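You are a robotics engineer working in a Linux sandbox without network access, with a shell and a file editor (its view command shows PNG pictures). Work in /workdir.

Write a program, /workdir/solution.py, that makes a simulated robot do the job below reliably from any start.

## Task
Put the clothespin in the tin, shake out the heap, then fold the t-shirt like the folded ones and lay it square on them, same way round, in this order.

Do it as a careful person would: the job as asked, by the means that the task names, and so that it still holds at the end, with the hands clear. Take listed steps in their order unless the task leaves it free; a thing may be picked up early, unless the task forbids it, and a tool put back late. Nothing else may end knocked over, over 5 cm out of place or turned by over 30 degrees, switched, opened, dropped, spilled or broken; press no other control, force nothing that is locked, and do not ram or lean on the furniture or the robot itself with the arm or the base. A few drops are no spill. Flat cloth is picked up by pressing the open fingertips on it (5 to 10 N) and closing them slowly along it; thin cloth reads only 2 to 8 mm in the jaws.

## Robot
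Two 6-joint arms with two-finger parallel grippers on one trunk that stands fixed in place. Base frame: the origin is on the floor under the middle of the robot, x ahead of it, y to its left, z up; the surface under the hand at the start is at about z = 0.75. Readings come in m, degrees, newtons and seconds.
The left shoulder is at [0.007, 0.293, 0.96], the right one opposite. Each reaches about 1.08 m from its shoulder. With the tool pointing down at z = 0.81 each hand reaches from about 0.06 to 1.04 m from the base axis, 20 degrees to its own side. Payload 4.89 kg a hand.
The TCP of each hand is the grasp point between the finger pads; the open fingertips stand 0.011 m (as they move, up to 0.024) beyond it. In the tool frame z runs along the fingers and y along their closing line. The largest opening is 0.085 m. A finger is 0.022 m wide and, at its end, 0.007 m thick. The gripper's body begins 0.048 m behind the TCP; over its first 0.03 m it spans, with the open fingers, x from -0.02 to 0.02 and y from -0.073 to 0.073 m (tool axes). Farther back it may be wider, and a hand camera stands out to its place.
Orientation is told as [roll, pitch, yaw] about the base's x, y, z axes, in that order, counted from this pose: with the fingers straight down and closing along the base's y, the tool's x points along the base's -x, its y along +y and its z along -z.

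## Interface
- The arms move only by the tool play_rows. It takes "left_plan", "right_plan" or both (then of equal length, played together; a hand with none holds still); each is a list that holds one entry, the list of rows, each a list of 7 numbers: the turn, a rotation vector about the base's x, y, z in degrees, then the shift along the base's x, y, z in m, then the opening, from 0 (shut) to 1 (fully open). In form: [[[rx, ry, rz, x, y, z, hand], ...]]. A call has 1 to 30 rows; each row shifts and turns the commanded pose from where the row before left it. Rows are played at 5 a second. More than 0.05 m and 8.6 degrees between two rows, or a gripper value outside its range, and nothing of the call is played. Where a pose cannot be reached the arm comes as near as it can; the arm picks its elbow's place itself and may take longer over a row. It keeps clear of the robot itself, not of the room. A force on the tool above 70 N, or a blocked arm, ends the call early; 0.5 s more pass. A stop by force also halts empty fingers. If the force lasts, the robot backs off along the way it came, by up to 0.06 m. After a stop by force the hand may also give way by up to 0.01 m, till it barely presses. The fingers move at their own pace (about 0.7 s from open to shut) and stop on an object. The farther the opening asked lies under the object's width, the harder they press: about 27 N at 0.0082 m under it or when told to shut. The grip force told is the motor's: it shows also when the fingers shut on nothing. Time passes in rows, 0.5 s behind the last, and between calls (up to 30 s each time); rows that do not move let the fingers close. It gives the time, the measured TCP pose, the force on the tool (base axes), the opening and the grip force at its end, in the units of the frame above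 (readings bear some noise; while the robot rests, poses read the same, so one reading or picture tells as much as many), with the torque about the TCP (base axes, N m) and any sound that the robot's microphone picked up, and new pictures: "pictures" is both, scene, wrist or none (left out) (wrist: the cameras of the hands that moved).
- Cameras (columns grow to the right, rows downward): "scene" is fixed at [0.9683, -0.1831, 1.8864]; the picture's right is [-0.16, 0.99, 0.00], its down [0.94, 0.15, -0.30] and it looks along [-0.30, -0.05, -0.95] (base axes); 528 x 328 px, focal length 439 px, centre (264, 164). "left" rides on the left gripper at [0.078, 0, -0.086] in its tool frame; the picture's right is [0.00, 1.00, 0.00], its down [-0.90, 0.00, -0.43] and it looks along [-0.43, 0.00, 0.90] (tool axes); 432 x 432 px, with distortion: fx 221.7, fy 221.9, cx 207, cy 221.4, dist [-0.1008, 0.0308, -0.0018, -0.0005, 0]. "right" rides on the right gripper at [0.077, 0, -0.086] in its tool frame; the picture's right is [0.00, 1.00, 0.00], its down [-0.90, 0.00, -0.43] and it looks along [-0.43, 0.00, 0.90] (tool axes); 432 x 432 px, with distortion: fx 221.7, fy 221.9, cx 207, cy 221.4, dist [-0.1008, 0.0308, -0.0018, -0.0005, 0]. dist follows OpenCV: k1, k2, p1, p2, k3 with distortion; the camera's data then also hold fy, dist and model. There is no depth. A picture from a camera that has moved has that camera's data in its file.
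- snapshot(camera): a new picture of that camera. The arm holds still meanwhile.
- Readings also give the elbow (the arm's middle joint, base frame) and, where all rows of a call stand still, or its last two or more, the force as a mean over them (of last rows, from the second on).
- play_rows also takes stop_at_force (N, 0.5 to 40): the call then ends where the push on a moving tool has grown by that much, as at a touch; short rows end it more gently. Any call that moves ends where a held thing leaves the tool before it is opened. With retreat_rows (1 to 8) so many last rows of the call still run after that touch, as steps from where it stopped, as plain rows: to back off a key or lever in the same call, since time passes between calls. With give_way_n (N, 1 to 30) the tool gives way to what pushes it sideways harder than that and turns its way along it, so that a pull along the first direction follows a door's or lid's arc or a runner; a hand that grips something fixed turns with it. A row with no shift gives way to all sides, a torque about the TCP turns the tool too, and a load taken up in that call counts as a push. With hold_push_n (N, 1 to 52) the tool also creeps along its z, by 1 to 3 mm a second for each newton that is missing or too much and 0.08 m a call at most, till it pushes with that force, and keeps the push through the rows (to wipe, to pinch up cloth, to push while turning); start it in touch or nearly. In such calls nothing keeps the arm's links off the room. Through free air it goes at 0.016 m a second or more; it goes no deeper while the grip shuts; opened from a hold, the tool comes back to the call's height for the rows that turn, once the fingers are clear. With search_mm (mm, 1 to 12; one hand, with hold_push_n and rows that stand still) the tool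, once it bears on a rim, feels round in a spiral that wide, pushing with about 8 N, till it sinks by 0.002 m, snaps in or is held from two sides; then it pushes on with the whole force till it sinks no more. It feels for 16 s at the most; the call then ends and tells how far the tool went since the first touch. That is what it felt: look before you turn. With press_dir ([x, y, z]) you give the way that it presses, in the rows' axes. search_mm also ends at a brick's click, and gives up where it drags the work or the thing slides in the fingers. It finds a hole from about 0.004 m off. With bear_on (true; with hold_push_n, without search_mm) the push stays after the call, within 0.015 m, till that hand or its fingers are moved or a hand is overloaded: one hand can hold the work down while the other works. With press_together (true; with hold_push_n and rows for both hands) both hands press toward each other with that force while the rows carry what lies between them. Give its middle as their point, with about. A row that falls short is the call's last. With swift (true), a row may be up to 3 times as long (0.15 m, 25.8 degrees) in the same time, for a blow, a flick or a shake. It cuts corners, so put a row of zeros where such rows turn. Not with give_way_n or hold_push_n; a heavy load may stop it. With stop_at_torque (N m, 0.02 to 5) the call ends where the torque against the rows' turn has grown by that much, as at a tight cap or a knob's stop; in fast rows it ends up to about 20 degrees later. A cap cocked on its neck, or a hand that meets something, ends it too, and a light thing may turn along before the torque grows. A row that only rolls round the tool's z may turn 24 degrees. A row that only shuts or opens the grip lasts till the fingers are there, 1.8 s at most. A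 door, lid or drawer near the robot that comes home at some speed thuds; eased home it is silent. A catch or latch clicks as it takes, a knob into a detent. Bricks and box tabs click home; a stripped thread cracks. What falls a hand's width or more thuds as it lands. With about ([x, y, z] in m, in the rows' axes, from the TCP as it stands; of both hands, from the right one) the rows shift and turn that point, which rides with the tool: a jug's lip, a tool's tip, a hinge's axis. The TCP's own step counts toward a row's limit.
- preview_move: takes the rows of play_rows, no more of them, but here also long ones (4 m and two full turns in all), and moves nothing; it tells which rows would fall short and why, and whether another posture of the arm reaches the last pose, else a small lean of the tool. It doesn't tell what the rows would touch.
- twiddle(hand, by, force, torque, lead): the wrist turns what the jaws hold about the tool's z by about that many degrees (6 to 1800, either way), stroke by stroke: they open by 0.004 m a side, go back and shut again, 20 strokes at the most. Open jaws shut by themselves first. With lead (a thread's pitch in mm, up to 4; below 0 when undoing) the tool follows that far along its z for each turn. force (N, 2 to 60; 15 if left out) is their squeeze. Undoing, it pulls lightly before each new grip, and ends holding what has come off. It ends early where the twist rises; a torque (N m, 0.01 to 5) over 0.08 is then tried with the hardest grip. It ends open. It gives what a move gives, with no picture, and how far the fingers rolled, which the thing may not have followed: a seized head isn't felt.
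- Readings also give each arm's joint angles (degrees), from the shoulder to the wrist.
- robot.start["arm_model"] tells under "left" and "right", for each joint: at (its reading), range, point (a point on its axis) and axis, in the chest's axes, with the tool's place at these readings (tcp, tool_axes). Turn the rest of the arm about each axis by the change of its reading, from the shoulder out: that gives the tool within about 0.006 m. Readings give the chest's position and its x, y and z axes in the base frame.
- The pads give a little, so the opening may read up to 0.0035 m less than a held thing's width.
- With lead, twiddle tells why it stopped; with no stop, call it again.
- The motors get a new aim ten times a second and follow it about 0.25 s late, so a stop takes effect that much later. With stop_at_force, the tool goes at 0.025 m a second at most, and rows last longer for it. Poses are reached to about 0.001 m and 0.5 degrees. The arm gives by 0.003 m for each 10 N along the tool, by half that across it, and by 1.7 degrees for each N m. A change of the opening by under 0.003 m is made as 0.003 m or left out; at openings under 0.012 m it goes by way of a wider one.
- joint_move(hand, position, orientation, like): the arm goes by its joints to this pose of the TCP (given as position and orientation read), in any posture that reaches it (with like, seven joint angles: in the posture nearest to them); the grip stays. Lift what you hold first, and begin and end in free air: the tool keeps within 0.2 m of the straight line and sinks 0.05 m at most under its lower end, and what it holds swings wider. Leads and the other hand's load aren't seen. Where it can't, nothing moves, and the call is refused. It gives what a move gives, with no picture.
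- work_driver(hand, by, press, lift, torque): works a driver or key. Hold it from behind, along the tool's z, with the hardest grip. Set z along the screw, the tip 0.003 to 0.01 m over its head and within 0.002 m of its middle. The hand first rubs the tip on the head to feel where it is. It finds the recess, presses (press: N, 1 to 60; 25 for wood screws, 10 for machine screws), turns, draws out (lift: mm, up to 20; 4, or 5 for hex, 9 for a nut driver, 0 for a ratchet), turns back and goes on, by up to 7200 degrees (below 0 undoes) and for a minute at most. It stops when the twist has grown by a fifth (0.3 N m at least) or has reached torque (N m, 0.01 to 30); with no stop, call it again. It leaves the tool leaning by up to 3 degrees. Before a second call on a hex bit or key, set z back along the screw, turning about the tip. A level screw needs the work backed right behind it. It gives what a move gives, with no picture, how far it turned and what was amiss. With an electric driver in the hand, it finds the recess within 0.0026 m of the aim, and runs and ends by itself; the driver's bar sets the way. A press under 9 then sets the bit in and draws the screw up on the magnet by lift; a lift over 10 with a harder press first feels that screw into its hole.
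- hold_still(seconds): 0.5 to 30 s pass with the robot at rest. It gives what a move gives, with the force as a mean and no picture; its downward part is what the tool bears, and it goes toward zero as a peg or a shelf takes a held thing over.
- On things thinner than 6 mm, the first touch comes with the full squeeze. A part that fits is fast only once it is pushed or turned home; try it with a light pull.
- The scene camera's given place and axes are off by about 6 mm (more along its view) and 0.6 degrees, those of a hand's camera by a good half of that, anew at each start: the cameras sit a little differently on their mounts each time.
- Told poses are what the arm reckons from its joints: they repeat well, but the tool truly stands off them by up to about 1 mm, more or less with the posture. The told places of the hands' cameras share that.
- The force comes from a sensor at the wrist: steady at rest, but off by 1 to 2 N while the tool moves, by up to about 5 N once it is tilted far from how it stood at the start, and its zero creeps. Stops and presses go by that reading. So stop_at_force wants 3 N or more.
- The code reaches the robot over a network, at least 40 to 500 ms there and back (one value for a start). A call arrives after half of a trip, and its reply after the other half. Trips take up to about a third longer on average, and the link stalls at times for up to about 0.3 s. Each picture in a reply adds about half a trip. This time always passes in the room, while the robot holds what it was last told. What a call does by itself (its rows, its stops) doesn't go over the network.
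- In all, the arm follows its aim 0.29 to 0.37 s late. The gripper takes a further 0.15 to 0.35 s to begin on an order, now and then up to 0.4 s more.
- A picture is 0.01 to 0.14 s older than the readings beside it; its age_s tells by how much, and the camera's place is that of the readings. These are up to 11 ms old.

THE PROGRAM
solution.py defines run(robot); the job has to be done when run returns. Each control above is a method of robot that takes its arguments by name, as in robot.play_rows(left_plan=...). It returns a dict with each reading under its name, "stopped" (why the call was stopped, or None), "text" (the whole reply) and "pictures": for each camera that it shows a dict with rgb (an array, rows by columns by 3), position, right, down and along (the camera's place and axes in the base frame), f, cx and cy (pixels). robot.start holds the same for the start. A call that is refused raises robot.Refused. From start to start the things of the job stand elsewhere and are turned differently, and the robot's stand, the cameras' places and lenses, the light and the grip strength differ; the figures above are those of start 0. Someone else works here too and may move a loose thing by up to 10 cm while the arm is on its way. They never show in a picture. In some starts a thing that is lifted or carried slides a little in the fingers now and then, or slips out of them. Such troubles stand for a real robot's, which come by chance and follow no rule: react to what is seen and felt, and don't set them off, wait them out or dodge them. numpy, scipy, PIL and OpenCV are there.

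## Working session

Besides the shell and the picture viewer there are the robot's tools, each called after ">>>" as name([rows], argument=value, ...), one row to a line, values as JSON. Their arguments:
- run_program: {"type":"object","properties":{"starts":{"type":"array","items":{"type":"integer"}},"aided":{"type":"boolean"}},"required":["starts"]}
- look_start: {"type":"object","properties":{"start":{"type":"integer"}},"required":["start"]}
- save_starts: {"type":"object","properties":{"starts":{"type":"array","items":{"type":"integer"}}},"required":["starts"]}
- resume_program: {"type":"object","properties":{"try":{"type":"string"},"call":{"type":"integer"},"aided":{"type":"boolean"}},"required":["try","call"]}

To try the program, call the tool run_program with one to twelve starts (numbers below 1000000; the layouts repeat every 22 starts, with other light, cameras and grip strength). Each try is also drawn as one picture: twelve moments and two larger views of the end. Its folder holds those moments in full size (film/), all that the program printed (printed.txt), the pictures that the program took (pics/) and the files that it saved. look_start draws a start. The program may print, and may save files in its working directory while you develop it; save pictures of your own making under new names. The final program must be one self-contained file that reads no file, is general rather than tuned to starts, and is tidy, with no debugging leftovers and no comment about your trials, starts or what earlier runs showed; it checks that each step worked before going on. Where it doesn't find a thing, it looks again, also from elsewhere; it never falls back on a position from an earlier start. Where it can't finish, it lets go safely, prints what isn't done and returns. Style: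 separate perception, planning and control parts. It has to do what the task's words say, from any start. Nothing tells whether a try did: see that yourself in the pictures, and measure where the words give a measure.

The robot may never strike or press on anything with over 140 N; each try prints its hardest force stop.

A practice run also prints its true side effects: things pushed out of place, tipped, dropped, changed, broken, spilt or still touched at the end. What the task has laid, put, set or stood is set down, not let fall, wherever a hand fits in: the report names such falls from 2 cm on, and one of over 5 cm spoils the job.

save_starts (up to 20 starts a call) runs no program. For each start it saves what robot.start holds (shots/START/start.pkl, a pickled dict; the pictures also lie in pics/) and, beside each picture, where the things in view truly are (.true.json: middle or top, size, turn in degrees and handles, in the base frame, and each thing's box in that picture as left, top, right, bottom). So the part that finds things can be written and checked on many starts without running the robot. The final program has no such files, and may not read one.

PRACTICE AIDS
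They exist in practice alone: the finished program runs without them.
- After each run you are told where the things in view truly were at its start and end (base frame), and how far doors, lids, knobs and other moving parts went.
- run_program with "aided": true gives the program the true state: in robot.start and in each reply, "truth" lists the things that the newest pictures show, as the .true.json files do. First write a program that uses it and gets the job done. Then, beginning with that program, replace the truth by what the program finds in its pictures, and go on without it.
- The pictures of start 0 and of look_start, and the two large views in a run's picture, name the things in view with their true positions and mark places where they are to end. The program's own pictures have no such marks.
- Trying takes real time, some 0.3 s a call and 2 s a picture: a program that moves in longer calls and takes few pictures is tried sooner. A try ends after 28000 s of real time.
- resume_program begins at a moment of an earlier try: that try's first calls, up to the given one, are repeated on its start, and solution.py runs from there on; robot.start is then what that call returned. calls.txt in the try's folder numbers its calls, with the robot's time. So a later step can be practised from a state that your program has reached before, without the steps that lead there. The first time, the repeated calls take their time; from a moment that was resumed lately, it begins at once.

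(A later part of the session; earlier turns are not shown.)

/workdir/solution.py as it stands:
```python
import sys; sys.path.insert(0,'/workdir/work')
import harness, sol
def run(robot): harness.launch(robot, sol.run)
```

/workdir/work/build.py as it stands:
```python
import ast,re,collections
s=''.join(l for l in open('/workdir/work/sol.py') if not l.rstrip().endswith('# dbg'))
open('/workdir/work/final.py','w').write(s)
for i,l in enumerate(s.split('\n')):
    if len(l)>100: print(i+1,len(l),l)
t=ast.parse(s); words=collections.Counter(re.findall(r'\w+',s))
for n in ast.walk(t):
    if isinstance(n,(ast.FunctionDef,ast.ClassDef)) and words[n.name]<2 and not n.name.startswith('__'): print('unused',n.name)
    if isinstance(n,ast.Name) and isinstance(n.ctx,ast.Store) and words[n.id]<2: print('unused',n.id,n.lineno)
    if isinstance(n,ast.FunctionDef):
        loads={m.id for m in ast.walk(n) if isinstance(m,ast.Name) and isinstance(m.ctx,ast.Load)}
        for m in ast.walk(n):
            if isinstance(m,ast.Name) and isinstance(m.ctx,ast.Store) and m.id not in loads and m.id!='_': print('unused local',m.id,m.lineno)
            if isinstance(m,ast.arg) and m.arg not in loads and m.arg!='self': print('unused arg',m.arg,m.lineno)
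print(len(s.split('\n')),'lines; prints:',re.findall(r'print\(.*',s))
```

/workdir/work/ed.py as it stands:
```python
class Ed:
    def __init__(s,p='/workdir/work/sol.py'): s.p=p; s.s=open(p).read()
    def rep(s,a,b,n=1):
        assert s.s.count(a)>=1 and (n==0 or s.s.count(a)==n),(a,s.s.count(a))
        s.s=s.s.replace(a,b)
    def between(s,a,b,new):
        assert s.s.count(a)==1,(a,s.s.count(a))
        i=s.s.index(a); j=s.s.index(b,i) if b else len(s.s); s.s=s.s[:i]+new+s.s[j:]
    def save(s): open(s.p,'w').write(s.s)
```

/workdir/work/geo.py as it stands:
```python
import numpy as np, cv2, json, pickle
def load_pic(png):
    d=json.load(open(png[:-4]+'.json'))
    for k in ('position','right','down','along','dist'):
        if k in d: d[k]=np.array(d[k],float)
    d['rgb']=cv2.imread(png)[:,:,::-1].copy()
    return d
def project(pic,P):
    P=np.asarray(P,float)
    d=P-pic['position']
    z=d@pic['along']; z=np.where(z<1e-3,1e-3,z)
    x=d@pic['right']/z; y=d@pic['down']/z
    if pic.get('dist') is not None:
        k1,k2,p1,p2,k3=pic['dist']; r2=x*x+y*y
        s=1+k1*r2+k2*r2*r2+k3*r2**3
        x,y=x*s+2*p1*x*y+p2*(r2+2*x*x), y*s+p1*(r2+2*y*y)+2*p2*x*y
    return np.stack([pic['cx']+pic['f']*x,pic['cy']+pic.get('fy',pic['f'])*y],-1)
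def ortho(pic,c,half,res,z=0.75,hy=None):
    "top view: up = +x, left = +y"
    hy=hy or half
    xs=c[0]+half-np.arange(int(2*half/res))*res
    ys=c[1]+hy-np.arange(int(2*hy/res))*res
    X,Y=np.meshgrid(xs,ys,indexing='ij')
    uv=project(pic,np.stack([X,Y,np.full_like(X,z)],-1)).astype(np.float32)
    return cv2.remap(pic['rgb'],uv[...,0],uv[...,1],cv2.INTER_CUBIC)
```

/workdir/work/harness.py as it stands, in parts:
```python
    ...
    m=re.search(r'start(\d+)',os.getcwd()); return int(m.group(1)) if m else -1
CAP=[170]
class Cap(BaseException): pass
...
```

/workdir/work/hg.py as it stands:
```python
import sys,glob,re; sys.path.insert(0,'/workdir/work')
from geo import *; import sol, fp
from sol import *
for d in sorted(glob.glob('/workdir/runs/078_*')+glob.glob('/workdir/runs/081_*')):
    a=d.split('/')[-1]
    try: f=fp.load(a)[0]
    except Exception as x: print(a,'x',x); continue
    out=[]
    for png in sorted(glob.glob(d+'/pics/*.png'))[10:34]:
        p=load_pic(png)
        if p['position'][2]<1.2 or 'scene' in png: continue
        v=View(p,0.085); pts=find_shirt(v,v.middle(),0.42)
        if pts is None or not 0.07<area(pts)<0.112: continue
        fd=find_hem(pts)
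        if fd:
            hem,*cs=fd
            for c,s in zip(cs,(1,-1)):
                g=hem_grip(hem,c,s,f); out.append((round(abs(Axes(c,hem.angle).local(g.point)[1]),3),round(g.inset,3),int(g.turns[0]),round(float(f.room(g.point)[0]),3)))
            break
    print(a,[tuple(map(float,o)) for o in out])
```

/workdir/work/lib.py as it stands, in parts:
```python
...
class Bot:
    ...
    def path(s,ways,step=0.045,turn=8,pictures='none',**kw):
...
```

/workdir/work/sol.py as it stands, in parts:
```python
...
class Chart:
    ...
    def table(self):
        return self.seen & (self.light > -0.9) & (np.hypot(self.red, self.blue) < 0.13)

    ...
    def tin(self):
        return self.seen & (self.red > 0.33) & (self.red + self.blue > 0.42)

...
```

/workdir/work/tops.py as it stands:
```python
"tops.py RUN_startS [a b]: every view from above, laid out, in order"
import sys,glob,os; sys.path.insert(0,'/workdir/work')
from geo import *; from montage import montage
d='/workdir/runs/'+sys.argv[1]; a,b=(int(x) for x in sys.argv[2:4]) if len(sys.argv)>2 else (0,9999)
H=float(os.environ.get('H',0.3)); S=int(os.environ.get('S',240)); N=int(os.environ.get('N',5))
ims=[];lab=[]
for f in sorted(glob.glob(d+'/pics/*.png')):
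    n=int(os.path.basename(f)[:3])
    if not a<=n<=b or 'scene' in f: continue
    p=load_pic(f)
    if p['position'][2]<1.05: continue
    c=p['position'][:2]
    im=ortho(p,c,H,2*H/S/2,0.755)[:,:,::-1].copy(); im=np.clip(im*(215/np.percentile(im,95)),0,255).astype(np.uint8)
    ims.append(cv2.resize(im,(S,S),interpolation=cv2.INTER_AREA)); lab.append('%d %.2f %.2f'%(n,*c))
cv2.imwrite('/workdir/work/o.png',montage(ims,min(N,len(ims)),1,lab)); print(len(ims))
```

```bash
cd /workdir; cp work/final_2.py solution.py; cut -c1-170 runs/082_start438/log.txt | grep -v "preview w\|snapshot\|travel<look" | sed -n 5,34p;  grep "^  \*" runs/082_start438/log.txt | cut -c1-140; N=7 S=190 H=0.36 python3 work/tops.py 082_start438 0 999
```

```text
#13 135.1 w1 n2 draw<feel_height<survey L [0.442, 0.008, 0.871] [0, 0, 0] F[0.4, -0.5, -0.5] o0.0828 
  * pile Box(centre=array([0.443, 0.008]), angle=np.float64(7.512719018144736), length=np.float64(0.22991725037140603), width=np.float64(0.19164550852328788)) 0.042394188
  * area 0.089028 hem Axes(origin=array([0.539, 0.299]), angle=20)
  * body Box(centre=array([0.654, 0.338]), angle=np.float64(15.725665174066462), length=np.float64(0.27358841923968147), width=np.float64(0.31073574448723407)) 1.04721943
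#32 183.6 w2 n9 travel<pinch<open_out L [0.497, 0.425, 0.852] [0, 0, 110] F[0.4, -0.4, -0.3] o0.0465 R [0.595, 0.178, 0.852] [0, 0, 110] F[0.1, 0.0, -0.1] o0.0465 
#35 185.8 w4 n4 pinch<open_out L [0.496, 0.425, 0.773] [-1, 0, 110] F[0.4, -1.2, 6.8] o0.0467 R [0.595, 0.178, 0.772] [0, 0, 110] F[-0.3, -1.3, 4.5] o0.0473 
#36 187.2 w6 n3 draw<pinch<open_out L [0.517, 0.432, 0.776] [0, 0, 110] F[-1.2, -1.3, 6.5] o0.0032 R [0.616, 0.186, 0.777] [0, 0, 110] F[-2.6, -0.9, 8.4] o0.0032 
#37 191.3 w19 n16 draw<hang_and_lay<open_out L [0.653, 0.493, 1.233] [0, 0, 105] F[0.0, -0.1, -0.3] o0.0032 R [0.707, 0.245, 1.23] [-32, -18, 110] F[-0.4, -0.6, -0.1] o0.
#38 193.3 w7 n4 pull_taut<hang_and_lay<open_out L [0.647, 0.514, 1.233] [0, 0, 105] F[0.9, -2.5, 0.0] o0.0032 R [0.713, 0.225, 1.23] [-32, -18, 110] F[-0.4, 1.5, -0.1] o0
      > stopped in row 1 (left hand): the force on the tool changed by as much as was asked; the commanded pose now lies on the row's line, as far along as the tool got
#39 194.3 w3 n1 draw<pull_taut<hang_and_lay L [0.65, 0.504, 1.233] [0, 0, 105] F[0.5, -1.1, -0.5] o0.0032 R [0.71, 0.234, 1.229] [-32, -18, 110] F[-0.2, 0.0, 0.0] o0.0032
#40 196.9 w10 n8 shake<hang_and_lay<open_out L [0.65, 0.504, 1.233] [0, 0, 105] F[0.2, -0.5, -0.8] o0.0032 R [0.71, 0.234, 1.229] [-32, -18, 110] F[0.1, -0.1, 0.1] o0.003
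#41 201.8 w24 n20 draw<hang_and_lay<open_out L [0.388, 0.433, 0.788] [-6, -3, 105] F[0.0, -0.7, -0.3] o0.0032 R [0.45, 0.172, 0.785] [-25, 0, 105] F[0.6, -0.3, -0.4] o0.0
#42 203.8 w6 n6 draw<hang_and_lay<open_out L [0.373, 0.43, 0.887] [-13, -2, 105] F[-0.9, -0.1, -0.8] o0.0333 R [0.421, 0.164, 0.885] [-25, 0, 105] F[0.2, -0.8, -0.1] o0.0
  * area 0.139545 hem Axes(origin=array([0.41, 0.3 ]), angle=16)
  * body Box(centre=array([0.608, 0.352]), angle=np.float64(14.550713438754356), length=np.float64(0.4267678893527932), width=np.float64(0.3198201524300146)) 1.0223902967
  * bulge 0.09748932642609023
#55 217.5 w2 n5 travel<pinch<move_cloth L [0.701, 0.568, 0.852] [0, 0, 15] F[0.3, 0.5, -0.1] o0.0435 R [0.52, -0.3, 1.06] [0, 0, 0] F[-0.2, -0.2, -0.1] o0.0853 
#57 219.5 w4 n4 pinch<move_cloth<fold_side L [0.701, 0.569, 0.774] [0, 0, 15] F[0.2, 0.1, 4.7] o0.0440 
#58 220.9 w8 n3 draw<pinch<move_cloth L [0.706, 0.548, 0.776] [0, 0, 15] F[-0.4, 1.7, 6.2] o0.0032 
#59 223.5 w15 n8 lay<move_cloth<fold_side L [0.726, 0.401, 0.786] [30, 0, 14] F[-0.3, 0.8, 0.1] o0.0032 
#60 225.5 w9 n6 draw<lay<move_cloth L [0.728, 0.371, 0.886] [30, 0, 15] F[-0.6, 0.4, -0.6] o0.0312 
  * bulge 0.04609909086815847
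#67 230.7 w1 n5 travel<pinch<move_cloth L [0.391, 0.442, 0.852] [0, 0, 14] F[-0.2, -0.1, 0.1] o0.0440 R [0.52, -0.3, 1.061] [0, 0, 0] F[0.1, 0.0, 0.0] o0.0853 
#69 232.6 w3 n4 pinch<move_cloth<fold_side L [0.391, 0.443, 0.773] [0, 0, 15] F[-1.8, -0.6, 10.0] o0.0445 
#70 234.1 w7 n3 draw<pinch<move_cloth L [0.397, 0.422, 0.776] [0, 0, 15] F[-0.1, 1.2, 3.1] o0.0025 
#71 236.1 w10 n6 lay<move_cloth<fold_side L [0.415, 0.348, 0.786] [30, 0, 15] F[-0.8, 0.6, 0.2] o0.0025 
#72 238.1 w7 n6 draw<lay<move_cloth L [0.423, 0.319, 0.886] [30, 0, 14] F[-0.8, 0.8, -0.3] o0.0312 
  * bulge 0.0023674951255890364
  * bulge 0.09601688674907208
  * pile Box(centre=array([0.443, 0.008]), angle=np.float64(7.512719018144736), length=np.float64(0.22991725037140603), width=np.float64(0.1
  * area 0.089028 hem Axes(origin=array([0.539, 0.299]), angle=20)
  * body Box(centre=array([0.654, 0.338]), angle=np.float64(15.725665174066462), length=np.float64(0.27358841923968147), width=np.float64(0.
  * area 0.139545 hem Axes(origin=array([0.41, 0.3 ]), angle=16)
  * body Box(centre=array([0.608, 0.352]), angle=np.float64(14.550713438754356), length=np.float64(0.4267678893527932), width=np.float64(0.3
  * bulge 0.09748932642609023
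  * bulge 0.04609909086815847
  * bulge 0.0023674951255890364
  * bulge 0.09601688674907208
  * bulge 0.0013410911184074253
  * strip Box(centre=array([0.609, 0.352]), angle=np.float64(13.641565169227043), length=np.float64(0.4261515731130462), width=np.float64(0.
  * packet Box(centre=array([0.44 , 0.309]), angle=np.float64(-160.8031935124451), length=np.float64(0.2375913548998043), width=np.float64(0
  * pile Box(centre=array([0.443, 0.008]), angle=np.float64(7.471502521168418), length=np.float64(0.2299384829085197), width=np.float64(0.19
  * packet Box(centre=array([0.47 , 0.303]), angle=np.float64(7.2230874163726195), length=np.float64(0.23735938866163003), width=np.float64(
  * pile Box(centre=array([0.443, 0.008]), angle=np.float64(7.593839719626857), length=np.float64(0.22997305261057116), width=np.float64(0.1
  * packet Box(centre=array([0.444, 0.007]), angle=np.float64(8.07319362693569), length=np.float64(0.23691575736815706), width=np.float64(0.
  * misfit 0.005653811969414942
21
```

View /workdir/work/o.png

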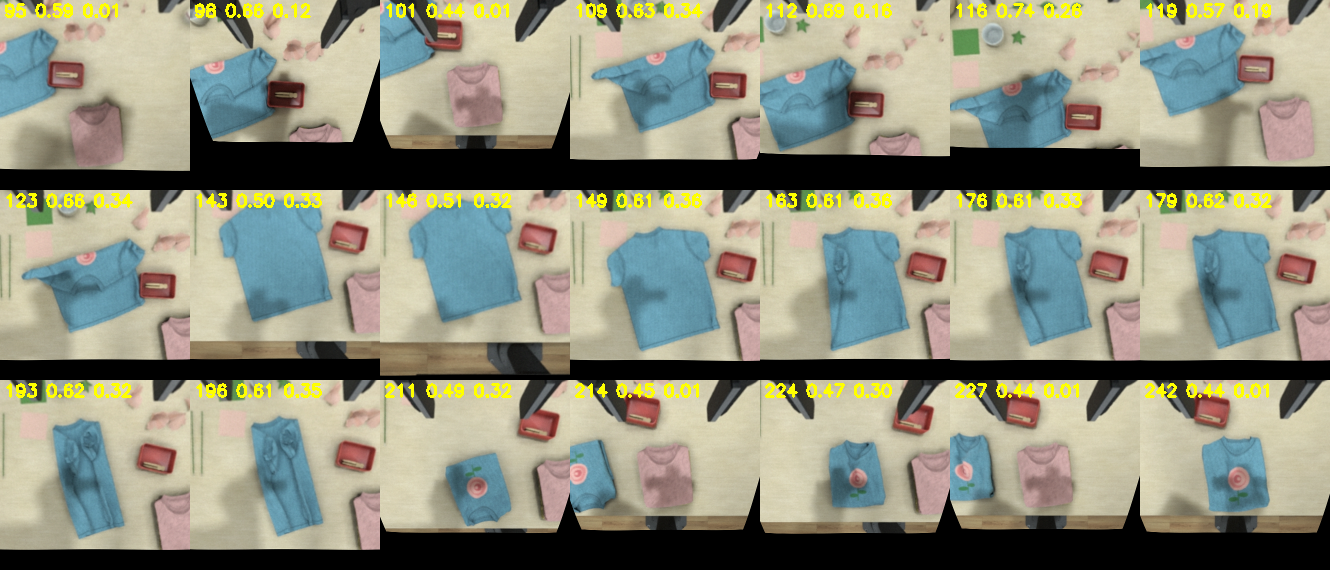

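```bash
cd /workdir; cat > work/e6.py <<'E'
import sys; sys.path.insert(0,'/workdir/work')
from ed import Ed
e=Ed()
e.rep('''        return self.table() & (self.red + self.blue < 0.1) & ~thin | cloth | shadow''',
'''        return self.table() & (self.red + self.blue < 0.1) & ~thin | cloth | shadow & ~self.tin()''')
e.save()
E
python3 work/e6.py; sed -i 's/^CAP=\[170\]/CAP=[450]/' work/harness.py; python3 work/build.py; cp work/final.py work/final_3.py; cp work/sol.py work/sol_v16.py; cp work/final.py solution.py; diff work/final_2.py solution.py; awk 'length>100' solution.py; python3 -m pyflakes solution.py 2>&1 | head; python3 -c "import solution"; python3 work/hg.py | tail -7
```

```text
unused run
1742 lines; prints: ['print(view, points):', 'print(view, points) is not None', 'print(view, points), False', 'print(f"Not done: {name} ({trouble}).")', 'print(f"Not done: {shirt}.")']
178c178
<         return self.table() & (self.red + self.blue < 0.1) & ~thin | cloth | shadow
---
>         return self.table() & (self.red + self.blue < 0.1) & ~thin | cloth | shadow & ~self.tin()
390c390
<     chart = Chart(view, grip.point, 0.09, grip.thickness)
---
>     chart = Chart(view, grip.point, 0.11, grip.thickness)
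394c394
<     beyond = chart.shirt()[line & (abs(s - grip.depth - 0.022) < 0.016)]
---
>     beyond = chart.shirt()[line & (abs(s - grip.depth - grip.inset - 0.022) < 0.016)]
688c688,689
< Grip = namedtuple("Grip", "point heading depth turns thickness", defaults=((0,), 0.0))
---
> # Beside a thing, both stand farther in by the inset.
> Grip = namedtuple("Grip", "point heading depth turns thickness inset", defaults=((0,), 0.0, 0.0))
847,849c848,850
<     for inward in np.arange(0, 0.03, 0.005):
<         point = grip.point - inward * toward(grip.heading)
<         fingers = [[Axes(point, grip.heading + turn).at(grip.depth + 0.022, v)
---
>     for inset in np.arange(0, 0.03, 0.005):
>         inner = grip._replace(point=grip.point - inset * toward(grip.heading), inset=inset)
>         fingers = [[Axes(inner.point, grip.heading + turn).at(grip.depth + 0.022, v)
853,854c854,855
<             return grip._replace(point=point, turns=np.array(grip.turns)[clear][:7])
<     return grip._replace(point=point)
---
>             return inner._replace(turns=np.array(grip.turns)[clear][:7])
>     return inner
918a920,928
> def hem_grip(hem, corner, side, floorplan):
>     """A grip at the corner, or as near to it along the hem as the things beside it allow."""
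>     grips = [clear_of_things(Grip(Axes(corner, hem.angle).at(0.03, -side * along), hem.angle + 180,
>                                   0.03, tuple(-side * turn for turn in (0, 15, 30, 45))), floorplan)
>              for along in np.arange(0.016, 0.07, 0.01)]
>     return next((grip for grip in grips if grip.inset < 0.018
>                  and floorplan.room(grip.point) > 0.015), grips[0])
> 
> 
921,924c931
<     grips = [Grip(corner + Axes(np.zeros(2), hem.angle).at(0.03, -side * 0.016), hem.angle + 180,
<                   0.03, tuple(-side * turn for turn in (0, 15, 30, 45)))
<              for corner, side in zip(corners, (1, -1))]
<     grips = [clear_of_things(grip, floorplan) for grip in grips]
---
>     grips = [hem_grip(hem, corner, side, floorplan) for corner, side in zip(corners, (1, -1))]
1102a1110
> THICKEST = 0.022    # what reads more than this in the jaws is not cloth
1114c1122,1123
<         self.barred = []    # poses to which a hand could not come down
---
>         self.barred = []    # poses at which something was in the fingers' way
>         self.doubted = []    # points at which the cloth last seemed to have been moved
1297a1307,1314
>     def sees_edges(self, moves):
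>         """Whether the cloth still lies as planned; where it was found again, it is not doubted."""
>         grips = {hand: move.grip for hand, move in moves.items()
>                  if all(distance(move.grip.point, point) > 0.01 for point in self.doubted)}
>         self.doubted = [grip.point for hand, grip in grips.items()
>                         if not shows_edge(self.view(hand), grip)]
>         return not self.doubted
> 
1305c1322
<         if not all(shows_edge(self.view(hand), move.grip) for hand, move in moves.items()):
---
>         if not self.sees_edges(moves):
1319a1337,1341
>             blocked = {hand: move for hand, move in empty.items() if self.opening(hand) > THICKEST}
>             if blocked:
>                 self.barred.extend(move.touch for move in blocked.values())
>                 self.draw({hand: [move.touch] for hand, move in blocked.items()})
>                 break
1559c1581,1582
<             if not face_up and lies_flat(points, body, max(0.99 - 0.01 * again, 0.95)):
---
>             workable = not face_up and abs(wrap(body.angle, 180)) < 52
>             if workable and lies_flat(points, body, max(0.99 - 0.01 * again, 0.95)):
python3.13: No module named pyflakes
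078_start394 [(0.016, 0.0, 0.0, 0.226), (0.026, 0.0, 0.0, 0.019)]
078_start395 [(0.016, 0.0, 0.0, 0.102), (0.016, 0.0, 0.0, 0.048)]
078_start397 [(0.016, 0.0, 0.0, 0.1), (0.016, 0.0, 0.0, 0.103)]
081_start411 [(0.016, 0.0, 0.0, 0.191), (0.016, 0.0, 0.0, 0.019)]
081_start433 [(0.016, 0.0, 0.0, 0.199), (0.016, 0.0, 0.0, 0.023)]
081_start438 [(0.016, 0.0, 0.0, 0.241), (0.036, 0.0, 0.0, 0.017)]
081_start455 [(0.016, 0.0, 0.0, 0.192), (0.016, 0.0, 0.0, 0.022)]
```

>>> run_program(starts=[402,404,407,408,409,410,412,415,418,460,463,477])

```text
start 402: the program ran to its end; ended at 362 s after 210 calls; force stops 0; side effects: none; picture: runs/083_start402/film.png
truly, at the start (base frame, m): clothespin middle [0.55, -0.242, 0.758], turned 107.0 degrees; peg tin top [0.755, -0.545, 0.754], turned -92.0 degrees; blue t-shirt middle [0.538, 0.208, 0.782], its own corners (two of the hem, then the upper outer ends) [[0.546, 0.13, 0.751], [0.534, 0.201, 0.751], [0.634, 0.263, 0.751], [0.463, 0.15, 0.751]], the middle of its top edge [0.556, 0.293, 0.755], 21% lying open; sponge middle [0.72, 0.25, 0.766]; folded t-shirt middle [0.557, -0.611, 0.781], turned -83.0 degrees; tin middle [0.755, -0.545, 0.767], turned -92.0 degrees; pencil middle [0.8, 0.16, 0.754], turned -2.0 degrees; folded t-shirt middle [0.559, -0.616, 0.76], turned -86.0 degrees; rose stem middle [0.83, 0.105, 0.752], turned 2.0 degrees; paper offcut middle [0.851, 0.233, 0.75], its own corners [[0.831, 0.24, 0.75], [0.847, 0.203, 0.75], [0.85, 0.202, 0.75], [0.87, 0.258, 0.75]], 100% lying open; rose stem middle [0.83, 0.07, 0.752], turned 0.0 degrees; wide three-petal cone middle [0.932, -0.504, 0.768], its own corners [[0.896, -0.47, 0.766], [0.904, -0.543, 0.759], [0.923, -0.543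, 0.78], [0.957, -0.498, 0.753]], 49% lying open
truly, at the end (base frame, m): clothespin middle [0.753, -0.546, 0.762], turned 88.0 degrees; peg tin top [0.755, -0.545, 0.754], turned -92.0 degrees; blue t-shirt middle [0.521, -0.596, 0.803], its own corners (two of the hem, then the upper outer ends) [[0.568, -0.546, 0.796], [0.563, -0.628, 0.798], [0.573, -0.612, 0.793], [0.575, -0.586, 0.793]], the middle of its top edge [0.652, -0.581, 0.782], 33% lying open; folded t-shirt middle [0.533, -0.582, 0.76], turned -88.0 degrees; sponge middle [0.72, 0.25, 0.766]; tin middle [0.755, -0.545, 0.767], turned -92.0 degrees

start 404: the program ran to its end; ended at 224 s after 161 calls; force stops 0; side effects: none; picture: runs/083_start404/film.png
truly, at the start (base frame, m): clothespin middle [0.524, -0.11, 0.758], turned 43.0 degrees; peg tin top [0.754, -0.453, 0.754], turned -90.0 degrees; blue t-shirt middle [0.508, 0.245, 0.782], its own corners (two of the hem, then the upper outer ends) [[0.511, 0.166, 0.751], [0.504, 0.238, 0.751], [0.607, 0.293, 0.751], [0.43, 0.191, 0.751]], the middle of its top edge [0.532, 0.328, 0.755], 21% lying open; folded t-shirt middle [0.552, -0.513, 0.781], turned -83.0 degrees; folded t-shirt middle [0.554, -0.517, 0.76], turned -85.0 degrees; tin middle [0.754, -0.453, 0.767], turned -90.0 degrees; sponge middle [0.72, 0.35, 0.766]
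truly, at the end (base frame, m): clothespin middle [0.757, -0.455, 0.762], turned 90.0 degrees; peg tin top [0.754, -0.453, 0.754], turned -90.0 degrees; blue t-shirt middle [0.554, -0.515, 0.806], its own corners (two of the hem, then the upper outer ends) [[0.615, -0.464, 0.803], [0.64, -0.542, 0.8], [0.576, -0.557, 0.8], [0.584, -0.491, 0.804]], the middle of its top edge [0.666, -0.503, 0.793], 28% lying open; folded t-shirt middle [0.552, -0.513, 0.781], turned -83.0 degrees; folded t-shirt middle [0.554, -0.517, 0.76], turned -85.0 degrees; sponge middle [0.72, 0.35, 0.766]; tin middle [0.754, -0.453, 0.767], turned -90.0 degrees; pencil middle [0.8, 0.26, 0.754], turned -2.0 degrees

start 407: the program ran to its end; ended at 242 s after 172 calls; force stops 0; side effects: none; picture: runs/083_start407/film.png
truly, at the start (base frame, m): clothespin middle [0.766, -0.137, 0.758], turned -111.0 degrees; peg tin top [0.962, -0.431, 0.754], turned -93.0 degrees; blue t-shirt middle [0.713, 0.232, 0.782], its own corners (two of the hem, then the upper outer ends) [[0.738, 0.157, 0.751], [0.711, 0.225, 0.751], [0.796, 0.305, 0.751], [0.653, 0.16, 0.751]], the middle of its top edge [0.714, 0.319, 0.755], 21% lying open
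truly, at the end (base frame, m): clothespin middle [0.96, -0.43, 0.762], turned -93.0 degrees; peg tin top [0.962, -0.431, 0.754], turned -93.0 degrees; blue t-shirt middle [0.73, -0.47, 0.806], its own corners (two of the hem, then the upper outer ends) [[0.771, -0.439, 0.796], [0.78, -0.487, 0.8], [0.765, -0.527, 0.802], [0.748, -0.434, 0.809]], the middle of its top edge [0.857, -0.457, 0.791], 31% lying open; folded t-shirt middle [0.742, -0.467, 0.781], turned -85.0 degrees; folded t-shirt middle [0.744, -0.467, 0.76], turned -87.0 degrees

start 408: the program ran to its end; ended at 267 s after 175 calls; force stops 0; side effects: none; picture: runs/083_start408/film.png
truly, at the start (base frame, m): clothespin middle [0.508, -0.189, 0.758], turned 140.0 degrees; peg tin top [0.711, -0.501, 0.754], turned -93.0 degrees; blue t-shirt middle [0.457, 0.254, 0.782], its own corners (two of the hem, then the upper outer ends) [[0.448, 0.176, 0.751], [0.453, 0.248, 0.751], [0.563, 0.286, 0.751], [0.372, 0.214, 0.751]], the middle of its top edge [0.494, 0.333, 0.755], 21% lying open; sponge middle [0.67, 0.3, 0.766]; pencil middle [0.75, 0.21, 0.754], turned -2.0 degrees; rose stem middle [0.78, 0.12, 0.752], turned 0.0 degrees; rose stem middle [0.78, 0.155, 0.752], turned 2.0 degrees
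truly, at the end (base frame, m): clothespin middle [0.716, -0.498, 0.762], turned 87.0 degrees; peg tin top [0.711, -0.501, 0.754], turned -93.0 degrees; blue t-shirt middle [0.49, -0.54, 0.805], its own corners (two of the hem, then the upper outer ends) [[0.558, -0.497, 0.797], [0.543, -0.58, 0.799], [0.497, -0.578, 0.805], [0.533, -0.497, 0.801]], the middle of its top edge [0.618, -0.552, 0.789], 30% lying open; folded t-shirt middle [0.5, -0.532, 0.781], turned -88.0 degrees; folded t-shirt middle [0.503, -0.533, 0.76], turned -89.0 degrees; sponge middle [0.67, 0.3, 0.766]; tin middle [0.711, -0.501, 0.767], turned -93.0 degrees; pencil middle [0.75, 0.21, 0.754], turned -2.0 degrees; paper offcut middle [0.801, 0.283, 0.75], its own corners [[0.781, 0.29, 0.75], [0.797, 0.253, 0.75], [0.8, 0.252, 0.75], [0.82, 0.308, 0.75]], 100% lying open
truly, parts that move: glue gun trigger slides from 0 (shut) to 12 (open) mm: -0 at the start, -0 to -0 on the way, -0 at the end

start 409: the program ran to its end; ended at 312 s after 172 calls; force stops 0; side effects: none; picture: runs/083_start409/film.png
truly, at the start (base frame, m): clothespin middle [0.629, -0.221, 0.758], turned -104.0 degrees; peg tin top [0.815, -0.473, 0.754], turned -81.0 degrees; blue t-shirt middle [0.592, 0.205, 0.782], its own corners (two of the hem, then the upper outer ends) [[0.595, 0.126, 0.751], [0.588, 0.198, 0.751], [0.691, 0.253, 0.751], [0.514, 0.152, 0.751]], the middle of its top edge [0.616, 0.289, 0.755], 21% lying open; folded t-shirt middle [0.601, -0.563, 0.781], turned -83.0 degrees; folded t-shirt middle [0.603, -0.567, 0.76], turned -86.0 degrees; tin middle [0.815, -0.473, 0.767], turned -81.0 degrees; sponge middle [0.77, 0.3, 0.766]
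truly, at the end (base frame, m): clothespin middle [0.817, -0.471, 0.762], turned -81.0 degrees; peg tin top [0.815, -0.473, 0.754], turned -81.0 degrees; blue t-shirt middle [0.581, -0.552, 0.807], its own corners (two of the hem, then the upper outer ends) [[0.646, -0.487, 0.803], [0.64, -0.588, 0.799], [0.59, -0.643, 0.809], [0.623, -0.536, 0.803]], the middle of its top edge [0.706, -0.542, 0.793], 30% lying open; folded t-shirt middle [0.591, -0.546, 0.781], turned -84.0 degrees; folded t-shirt middle [0.593, -0.545, 0.76], turned -85.0 degrees; sponge middle [0.77, 0.3, 0.766]; tin middle [0.815, -0.473, 0.767], turned -81.0 degrees

start 410: the program ran to its end; ended at 314 s after 240 calls; force stops 0; side effects: none; picture: runs/083_start410/film.png
truly, at the start (base frame, m): clothespin middle [0.43, -0.148, 0.758], turned -93.0 degrees; peg tin top [0.658, -0.435, 0.754], turned -87.0 degrees; blue t-shirt middle [0.4, 0.307, 0.782], its own corners (two of the hem, then the upper outer ends) [[0.41, 0.229, 0.751], [0.396, 0.3, 0.751], [0.494, 0.364, 0.751], [0.327, 0.247, 0.751]], the middle of its top edge [0.416, 0.392, 0.755], 21% lying open; tin middle [0.658, -0.435, 0.767], turned -87.0 degrees; sponge middle [0.62, 0.35, 0.766]; pencil middle [0.7, 0.26, 0.754], turned -2.0 degrees; rose stem middle [0.73, 0.17, 0.752], turned 0.0 degrees; rose stem middle [0.73, 0.205, 0.752], turned 2.0 degrees; wide three-petal cone middle [0.832, -0.404, 0.768], its own corners [[0.797, -0.37, 0.766], [0.804, -0.443, 0.759], [0.823, -0.443, 0.78], [0.858, -0.398, 0.753]], 49% lying open; folded t-shirt middle [0.454, -0.475, 0.781], turned -87.0 degrees; narrow three-petal cone middle [0.829, -0.486, 0.777], its own corners [[0.803,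 -0.457, 0.752], [0.817, -0.524, 0.752], [0.854, -0.514, 0.752], [0.859, -0.459, 0.751]], 67% lying open; folded t-shirt middle [0.455, -0.482, 0.76], turned -90.0 degrees; paper offcut middle [0.751, 0.333, 0.75], its own corners [[0.731, 0.34, 0.75], [0.747, 0.303, 0.75], [0.75, 0.302, 0.75], [0.77, 0.358, 0.75]], 100% lying open; flattened three-petal cone middle [0.909, -0.314, 0.762], its own corners [[0.901, -0.293, 0.751], [0.874, -0.342, 0.75], [0.96, -0.358, 0.755], [0.905, -0.292, 0.753]], 62% lying open; paper square middle [0.82, 0.06, 0.751], its own corners [[0.767, 0.106, 0.75], [0.774, 0.007, 0.751], [0.873, 0.013, 0.75], [0.866, 0.113, 0.751]], 100% lying open
truly, at the end (base frame, m): clothespin middle [0.656, -0.432, 0.762], turned -86.0 degrees; peg tin top [0.658, -0.435, 0.754], turned -87.0 degrees; blue t-shirt middle [0.43, -0.461, 0.805], its own corners (two of the hem, then the upper outer ends) [[0.481, -0.408, 0.803], [0.467, -0.504, 0.797], [0.438, -0.505, 0.806], [0.488, -0.441, 0.797]], the middle of its top edge [0.563, -0.47, 0.787], 33% lying open; folded t-shirt middle [0.443, -0.457, 0.781], turned -88.0 degrees; folded t-shirt middle [0.447, -0.448, 0.76], turned -87.0 degrees; sponge middle [0.62, 0.35, 0.766]; tin middle [0.658, -0.435, 0.767], turned -87.0 degrees; pencil middle [0.7, 0.26, 0.754], turned -2.0 degrees; paper offcut middle [0.751, 0.333, 0.75], its own corners [[0.731, 0.34, 0.75], [0.747, 0.303, 0.75], [0.75, 0.302, 0.75], [0.77, 0.358, 0.75]], 100% lying open; wide three-petal cone middle [0.832, -0.404, 0.768], its own corners [[0.797, -0.37, 0.766], [0.804, -0.443, 0.759], [0.823, -0.443, 0.78], [0.858, -0.398, 0.753]], 49% lying open; rose stem middle [0.73, 0.205, 0.752], turned 2.0 degrees; narrow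 three-petal cone middle [0.829, -0.486, 0.777], its own corners [[0.803, -0.457, 0.752], [0.817, -0.524, 0.752], [0.854, -0.514, 0.752], [0.859, -0.459, 0.751]], 67% lying open; rose stem middle [0.73, 0.17, 0.752], turned 0.0 degrees

start 412: the program ran to its end; ended at 235 s after 158 calls; force stops 0; side effects: none; picture: runs/083_start412/film.png
truly, at the start (base frame, m): clothespin middle [0.671, -0.03, 0.758], turned -22.0 degrees; peg tin top [0.857, -0.327, 0.754], turned -89.0 degrees; blue t-shirt middle [0.598, 0.355, 0.782], its own corners (two of the hem, then the upper outer ends) [[0.6, 0.276, 0.751], [0.594, 0.348, 0.751], [0.698, 0.402, 0.751], [0.52, 0.302, 0.751]], the middle of its top edge [0.623, 0.438, 0.755], 21% lying open; folded t-shirt middle [0.644, -0.341, 0.781], turned -87.0 degrees; sponge middle [0.82, 0.45, 0.766]; folded t-shirt middle [0.645, -0.348, 0.76], turned -89.0 degrees; pencil middle [0.9, 0.36, 0.754], turned -2.0 degrees; rose stem middle [0.93, 0.305, 0.752], turned 2.0 degrees; rose stem middle [0.93, 0.27, 0.752], turned 0.0 degrees; paper offcut middle [0.951, 0.433, 0.75], its own corners [[0.931, 0.44, 0.75], [0.947, 0.403, 0.75], [0.95, 0.402, 0.75], [0.97, 0.458, 0.75]], 100% lying open
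truly, at the end (base frame, m): clothespin middle [0.861, -0.32, 0.762], turned -90.0 degrees; peg tin top [0.857, -0.327, 0.754], turned -89.0 degrees; blue t-shirt middle [0.632, -0.347, 0.806], its own corners (two of the hem, then the upper outer ends) [[0.685, -0.328, 0.804], [0.689, -0.358, 0.803], [0.663, -0.391, 0.806], [0.65, -0.316, 0.804]], the middle of its top edge [0.759, -0.353, 0.792], 29% lying open; folded t-shirt middle [0.644, -0.341, 0.781], turned -87.0 degrees; folded t-shirt middle [0.645, -0.348, 0.76], turned -89.0 degrees; sponge middle [0.82, 0.45, 0.766]
truly, parts that move: glue gun trigger slides from 0 (shut) to 12 (open) mm: -0 at the start, -0 to -0 on the way, -0 at the end

start 415: the program ran to its end; ended at 256 s after 161 calls; force stops 0; side effects: none; picture: runs/083_start415/film.png
truly, at the start (base frame, m): clothespin middle [0.52, -0.049, 0.758], turned -2.0 degrees; peg tin top [0.757, -0.349, 0.754], turned -95.0 degrees; blue t-shirt middle [0.52, 0.316, 0.782], its own corners (two of the hem, then the upper outer ends) [[0.542, 0.239, 0.751], [0.518, 0.308, 0.751], [0.606, 0.386, 0.751], [0.457, 0.245, 0.751]], the middle of its top edge [0.524, 0.403, 0.755], 21% lying open; folded t-shirt middle [0.546, -0.368, 0.781], turned -92.0 degrees; sponge middle [0.72, 0.45, 0.766]; tin middle [0.757, -0.349, 0.767], turned -95.0 degrees; folded t-shirt middle [0.545, -0.379, 0.76], turned -94.0 degrees; pencil middle [0.8, 0.36, 0.754], turned -2.0 degrees; wide three-petal cone middle [0.932, -0.304, 0.768], its own corners [[0.897, -0.27, 0.766], [0.904, -0.343, 0.759], [0.923, -0.343, 0.78], [0.958, -0.298, 0.753]], 49% lying open; rose stem middle [0.83, 0.305, 0.752], turned 2.0 degrees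; rose stem middle [0.83, 0.27, 0.752], turned 0.0 degrees; paper offcut middle [0.851, 0.433, 0.75], its own corners [[0.831, 0.44, 0.75], [0.847, 0.403, 0.75], [0.85, 0.402, 0.75], [0.87, 0.458, 0.75]], 100% lying open; narrow three-petal cone middle [0.929, -0.386, 0.777], its own corners [[0.903, -0.357, 0.752], [0.917, -0.424, 0.752], [0.954, -0.414, 0.752], [0.959, -0.359, 0.751]], 67% lying open
truly, at the end (base frame, m): clothespin middle [0.76, -0.35, 0.762], turned 85.0 degrees; peg tin top [0.757, -0.349, 0.754], turned -95.0 degrees; blue t-shirt middle [0.536, -0.37, 0.805], its own corners (two of the hem, then the upper outer ends) [[0.595, -0.339, 0.8], [0.58, -0.419, 0.797], [0.553, -0.406, 0.802], [0.572, -0.355, 0.804]], the middle of its top edge [0.668, -0.374, 0.788], 31% lying open; folded t-shirt middle [0.546, -0.368, 0.781], turned -92.0 degrees; folded t-shirt middle [0.545, -0.379, 0.76], turned -94.0 degrees; sponge middle [0.72, 0.45, 0.766]; tin middle [0.757, -0.349, 0.767], turned -95.0 degrees; pencil middle [0.8, 0.36, 0.754], turned -2.0 degrees

start 418: the program ran to its end; ended at 244 s after 172 calls; force stops 0; side effects: none; picture: runs/083_start418/film.png
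truly, at the start (base frame, m): clothespin middle [0.696, -0.313, 0.758], turned -82.0 degrees; peg tin top [0.913, -0.587, 0.754], turned -97.0 degrees; blue t-shirt middle [0.653, 0.151, 0.782], its own corners (two of the hem, then the upper outer ends) [[0.658, 0.072, 0.751], [0.649, 0.144, 0.751], [0.751, 0.201, 0.751], [0.576, 0.095, 0.751]], the middle of its top edge [0.675, 0.235, 0.755], 20% lying open; folded t-shirt middle [0.696, -0.597, 0.781], turned -87.0 degrees; folded t-shirt middle [0.696, -0.604, 0.76], turned -90.0 degrees; sponge middle [0.87, 0.2, 0.766]
truly, at the end (base frame, m): clothespin middle [0.909, -0.588, 0.762], turned -97.0 degrees; peg tin top [0.913, -0.587, 0.754], turned -97.0 degrees; blue t-shirt middle [0.684, -0.588, 0.806], its own corners (two of the hem, then the upper outer ends) [[0.741, -0.556, 0.8], [0.744, -0.603, 0.8], [0.707, -0.644, 0.801], [0.693, -0.544, 0.8]], the middle of its top edge [0.803, -0.582, 0.794], 30% lying open; folded t-shirt middle [0.692, -0.584, 0.781], turned -87.0 degrees; folded t-shirt middle [0.694, -0.585, 0.76], turned -88.0 degrees

start 460: the program ran to its end; ended at 351 s after 184 calls; force stops 0; side effects: none; picture: runs/083_start460/film.png
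truly, at the start (base frame, m): clothespin middle [0.441, 0.399, 0.758], turned -19.0 degrees; peg tin top [0.664, 0.12, 0.754], turned -93.0 degrees; blue t-shirt middle [0.402, 0.773, 0.782], its own corners (two of the hem, then the upper outer ends) [[0.413, 0.695, 0.751], [0.399, 0.766, 0.751], [0.495, 0.831, 0.751], [0.33, 0.712, 0.751]], the middle of its top edge [0.417, 0.859, 0.755], 21% lying open; folded t-shirt middle [0.447, 0.009, 0.781], turned -83.0 degrees; tin middle [0.664, 0.12, 0.767], turned -93.0 degrees; folded t-shirt middle [0.449, 0.004, 0.76], turned -86.0 degrees; wide three-petal cone middle [0.832, 0.096, 0.768], its own corners [[0.797, 0.13, 0.766], [0.805, 0.057, 0.759], [0.823, 0.057, 0.78], [0.858, 0.102, 0.753]], 49% lying open; narrow three-petal cone middle [0.829, 0.014, 0.777], its own corners [[0.803, 0.043, 0.752], [0.817, -0.024, 0.752], [0.854, -0.014, 0.752], [0.86, 0.041, 0.751]], 67% lying open; sponge middle [0.62, 0.85, 0.766]; pencil middle [0.7, 0.76, 0.754], turned -2.0 degrees; wide two-petal cone middle [0.896, -0.036, 0.761], its own corners [[0.866, -0.029, 0.773], [0.886, -0.063, 0.751], [0.897, -0.07, 0.765], [0.914, -0.021, 0.754]], 47% lying open; rose stem middle [0.73, 0.67, 0.752], turned 0.0 degrees
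truly, at the end (base frame, m): clothespin middle [0.668, 0.125, 0.762], turned -93.0 degrees; peg tin top [0.666, 0.119, 0.754], turned -95.0 degrees; blue t-shirt middle [0.435, 0.007, 0.806], its own corners (two of the hem, then the upper outer ends) [[0.495, 0.04, 0.797], [0.489, -0.021, 0.801], [0.422, -0.023, 0.796], [0.462, 0.052, 0.806]], the middle of its top edge [0.567, 0.009, 0.788], 32% lying open; glue nozzle middle [0.88, -0.345, 0.919], turned to 120.0 degrees (shut 0.0, open 120.0); glue bottle collar middle [0.88, -0.345, 0.9], turned -128.0 degrees; tin middle [0.666, 0.119, 0.767], turned -95.0 degrees; glue bottle middle [0.88, -0.345, 0.827], turned -128.0 degrees
truly, parts that move: glue nozzle turns from 0 (shut) to 120 (open) degrees: 120 at the start, 120 to 120 on the way, 120 at the end

start 463: the program ran to its end; ended at 310 s after 207 calls; force stops 0; side effects: none; picture: runs/083_start463/film.png
truly, at the start (base frame, m): clothespin middle [0.676, -0.416, 0.758], turned 114.0 degrees; peg tin top [0.867, -0.736, 0.754], turned -91.0 degrees; blue t-shirt middle [0.644, -0.066, 0.782], its own corners (two of the hem, then the upper outer ends) [[0.648, -0.145, 0.751], [0.64, -0.073, 0.751], [0.742, -0.017, 0.751], [0.567, -0.121, 0.751]], the middle of its top edge [0.667, 0.018, 0.755], 21% lying open; folded t-shirt middle [0.66, -0.756, 0.781], turned -89.0 degrees; folded t-shirt middle [0.659, -0.765, 0.76], turned -92.0 degrees
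truly, at the end (base frame, m): clothespin middle [0.868, -0.736, 0.762], turned 90.0 degrees; peg tin top [0.867, -0.736, 0.754], turned -91.0 degrees; blue t-shirt middle [0.652, -0.743, 0.806], its own corners (two of the hem, then the upper outer ends) [[0.719, -0.697, 0.799], [0.705, -0.768, 0.802], [0.684, -0.79, 0.805], [0.688, -0.725, 0.798]], the middle of its top edge [0.775, -0.745, 0.785], 31% lying open

start 477: the program ran to its end; ended at 238 s after 161 calls; force stops 0; side effects: none; picture: runs/083_start477/film.png
truly, at the start (base frame, m): clothespin middle [0.627, -0.093, 0.758], turned 98.0 degrees; peg tin top [0.814, -0.408, 0.754], turned -85.0 degrees; blue t-shirt middle [0.558, 0.277, 0.782], its own corners (two of the hem, then the upper outer ends) [[0.56, 0.198, 0.751], [0.554, 0.27, 0.751], [0.658, 0.324, 0.751], [0.479, 0.225, 0.751]], the middle of its top edge [0.583, 0.36, 0.755], 21% lying open; folded t-shirt middle [0.601, -0.344, 0.781], turned -82.0 degrees; folded t-shirt middle [0.603, -0.348, 0.76], turned -84.0 degrees; sponge middle [0.77, 0.4, 0.766]; pencil middle [0.85, 0.31, 0.754], turned -2.0 degrees; paper offcut middle [0.901, 0.383, 0.75], its own corners [[0.881, 0.39, 0.75], [0.897, 0.353, 0.75], [0.9, 0.352, 0.75], [0.92, 0.408, 0.75]], 100% lying open; tin middle [0.814, -0.408, 0.767], turned -85.0 degrees; rose stem middle [0.88, 0.255, 0.752], turned 2.0 degrees
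truly, at the end (base frame, m): clothespin middle [0.82, -0.408, 0.762], turned 95.0 degrees; peg tin top [0.814, -0.408, 0.754], turned -85.0 degrees; blue t-shirt middle [0.596, -0.352, 0.806], its own corners (two of the hem, then the upper outer ends) [[0.657, -0.307, 0.807], [0.661, -0.378, 0.795], [0.643, -0.396, 0.814], [0.631, -0.315, 0.799]], the middle of its top edge [0.716, -0.337, 0.792], 29% lying open; folded t-shirt middle [0.601, -0.344, 0.781], turned -82.0 degrees; folded t-shirt middle [0.603, -0.348, 0.76], turned -84.0 degrees; sponge middle [0.77, 0.4, 0.766]; tin middle [0.814, -0.408, 0.767], turned -85.0 degrees
```

```bash
cd /workdir; cat runs/083_*/printed.txt; cat work/judge.py | head -50; python3 work/judge.py 083
```

```text
"judge.py run: measures the last packet against the pile as last seen, from the run's pictures"
import sys,glob,re,os; sys.path.insert(0,'/workdir/work')
from geo import *; from montage import montage; from sol import *
S=int(os.environ.get('S',300)); N=int(os.environ.get('N',4))
ims=[];lab=[]
for a in sys.argv[1:]:
  for d in sorted(glob.glob('/workdir/runs/'+a+'*')):
    fs=sorted(glob.glob(d+'/pics/*.png'))[::-1]; pile=None; packs=[]
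    for f in fs[:16]:
        p=load_pic(f)
        if not 1.08<p['position'][2]<1.3: continue
        c=p['position'][:2]
        v=View(p,0.085); b=find_pile(v,c,0.42)
        if b is not None and distance(b.centre,c)<0.13: pile=b; break
        pts=find_shirt(v,c,0.42,0.059)
        if pts is not None: packs.append((p,v,pts))
    out=d.split('/')[-1]+' %d calls '%len(open(d+'/calls.txt').readlines())
    if packs and pile is not None:
        for p,v,pts in (packs[-1],packs[0])[:len(packs)]:
            ch=find_print(v,pts)
            if ch is None: out+=' no print'; continue
            k=fit_packet(pts,ch,pile.angle)
            out+='| %.3f x %.3f fill %.3f out %.3f turn %.1f '%(k.length,k.width,area(pts)/k.length/k.width,np.percentile(k.beyond(pts),99.9),wrap(k.angle-pile.angle))
            if p is packs[-1][0]: out+='misfit %.3f pile %.3f x %.3f '%(misfit(k,pile),pile.length,pile.width)
        c=pts.mean(0)
    else: p=load_pic(fs[0]); c=p['position'][:2]
    print(out,open(d+'/printed.txt').read()[:200].strip())
    im=ortho(p,c,0.15,0.001,0.80)[:,:,::-1].copy(); im=np.clip(im*(215/np.percentile(im,95)),0,255).astype(np.uint8)
    ims.append(cv2.resize(im,(S,S),interpolation=cv2.INTER_AREA)); lab.append(d.split('start')[-1])
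cv2.imwrite('/workdir/work/o.png',montage(ims,min(N,len(ims)),1,lab))
083_start402 210 calls | 0.237 x 0.187 fill 0.988 out 0.002 turn 3.5 misfit 0.015 pile 0.229 x 0.192 | 0.240 x 0.187 fill 0.987 out 0.002 turn -17.1  
083_start404 161 calls | 0.209 x 0.184 fill 0.968 out 0.006 turn 2.2 misfit 0.021 pile 0.224 x 0.188  
083_start407 172 calls | 0.233 x 0.186 fill 0.982 out 0.005 turn -0.7 misfit 0.006 pile 0.226 x 0.190 | 0.235 x 0.185 fill 0.983 out 0.006 turn -5.4  
083_start408 175 calls | 0.226 x 0.189 fill 0.970 out 0.002 turn 0.4 misfit 0.008 pile 0.229 x 0.192 | 0.226 x 0.186 fill 0.986 out 0.003 turn -7.5  
083_start409 172 calls | 0.220 x 0.190 fill 0.981 out 0.007 turn 2.3 misfit 0.012 pile 0.227 x 0.191 | 0.221 x 0.188 fill 0.982 out 0.007 turn -3.3  
083_start410 240 calls | 0.239 x 0.196 fill 0.968 out 0.004 turn -0.4 misfit 0.006 pile 0.229 x 0.192 | 0.241 x 0.194 fill 0.973 out 0.004 turn -11.7  
083_start412 158 calls | 0.228 x 0.185 fill 0.989 out 0.004 turn -2.1 misfit 0.012 pile 0.230 x 0.192  
083_start415 161 calls | 0.232 x 0.186 fill 0.981 out 0.002 turn -0.2 misfit 0.008 pile 0.227 x 0.189  
083_start418 172 calls | 0.221 x 0.184 fill 0.969 out 0.005 turn 2.4 misfit 0.009 pile 0.226 x 0.189 | 0.221 x 0.181 fill 0.987 out 0.005 turn -2.3  
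083_start460 184 calls | 0.239 x 0.198 fill 0.977 out 0.007 turn 1.9 misfit 0.009 pile 0.232 x 0.194  
083_start463 207 calls | 0.220 x 0.182 fill 1.004 out 0.006 turn 1.4 misfit 0.011 pile 0.225 x 0.189 | 0.220 x 0.183 fill 1.003 out 0.005 turn -3.4  
083_start477 161 calls | 0.223 x 0.179 fill 0.999 out 0.006 turn -1.5 misfit 0.014 pile 0.228 x 0.190  
```

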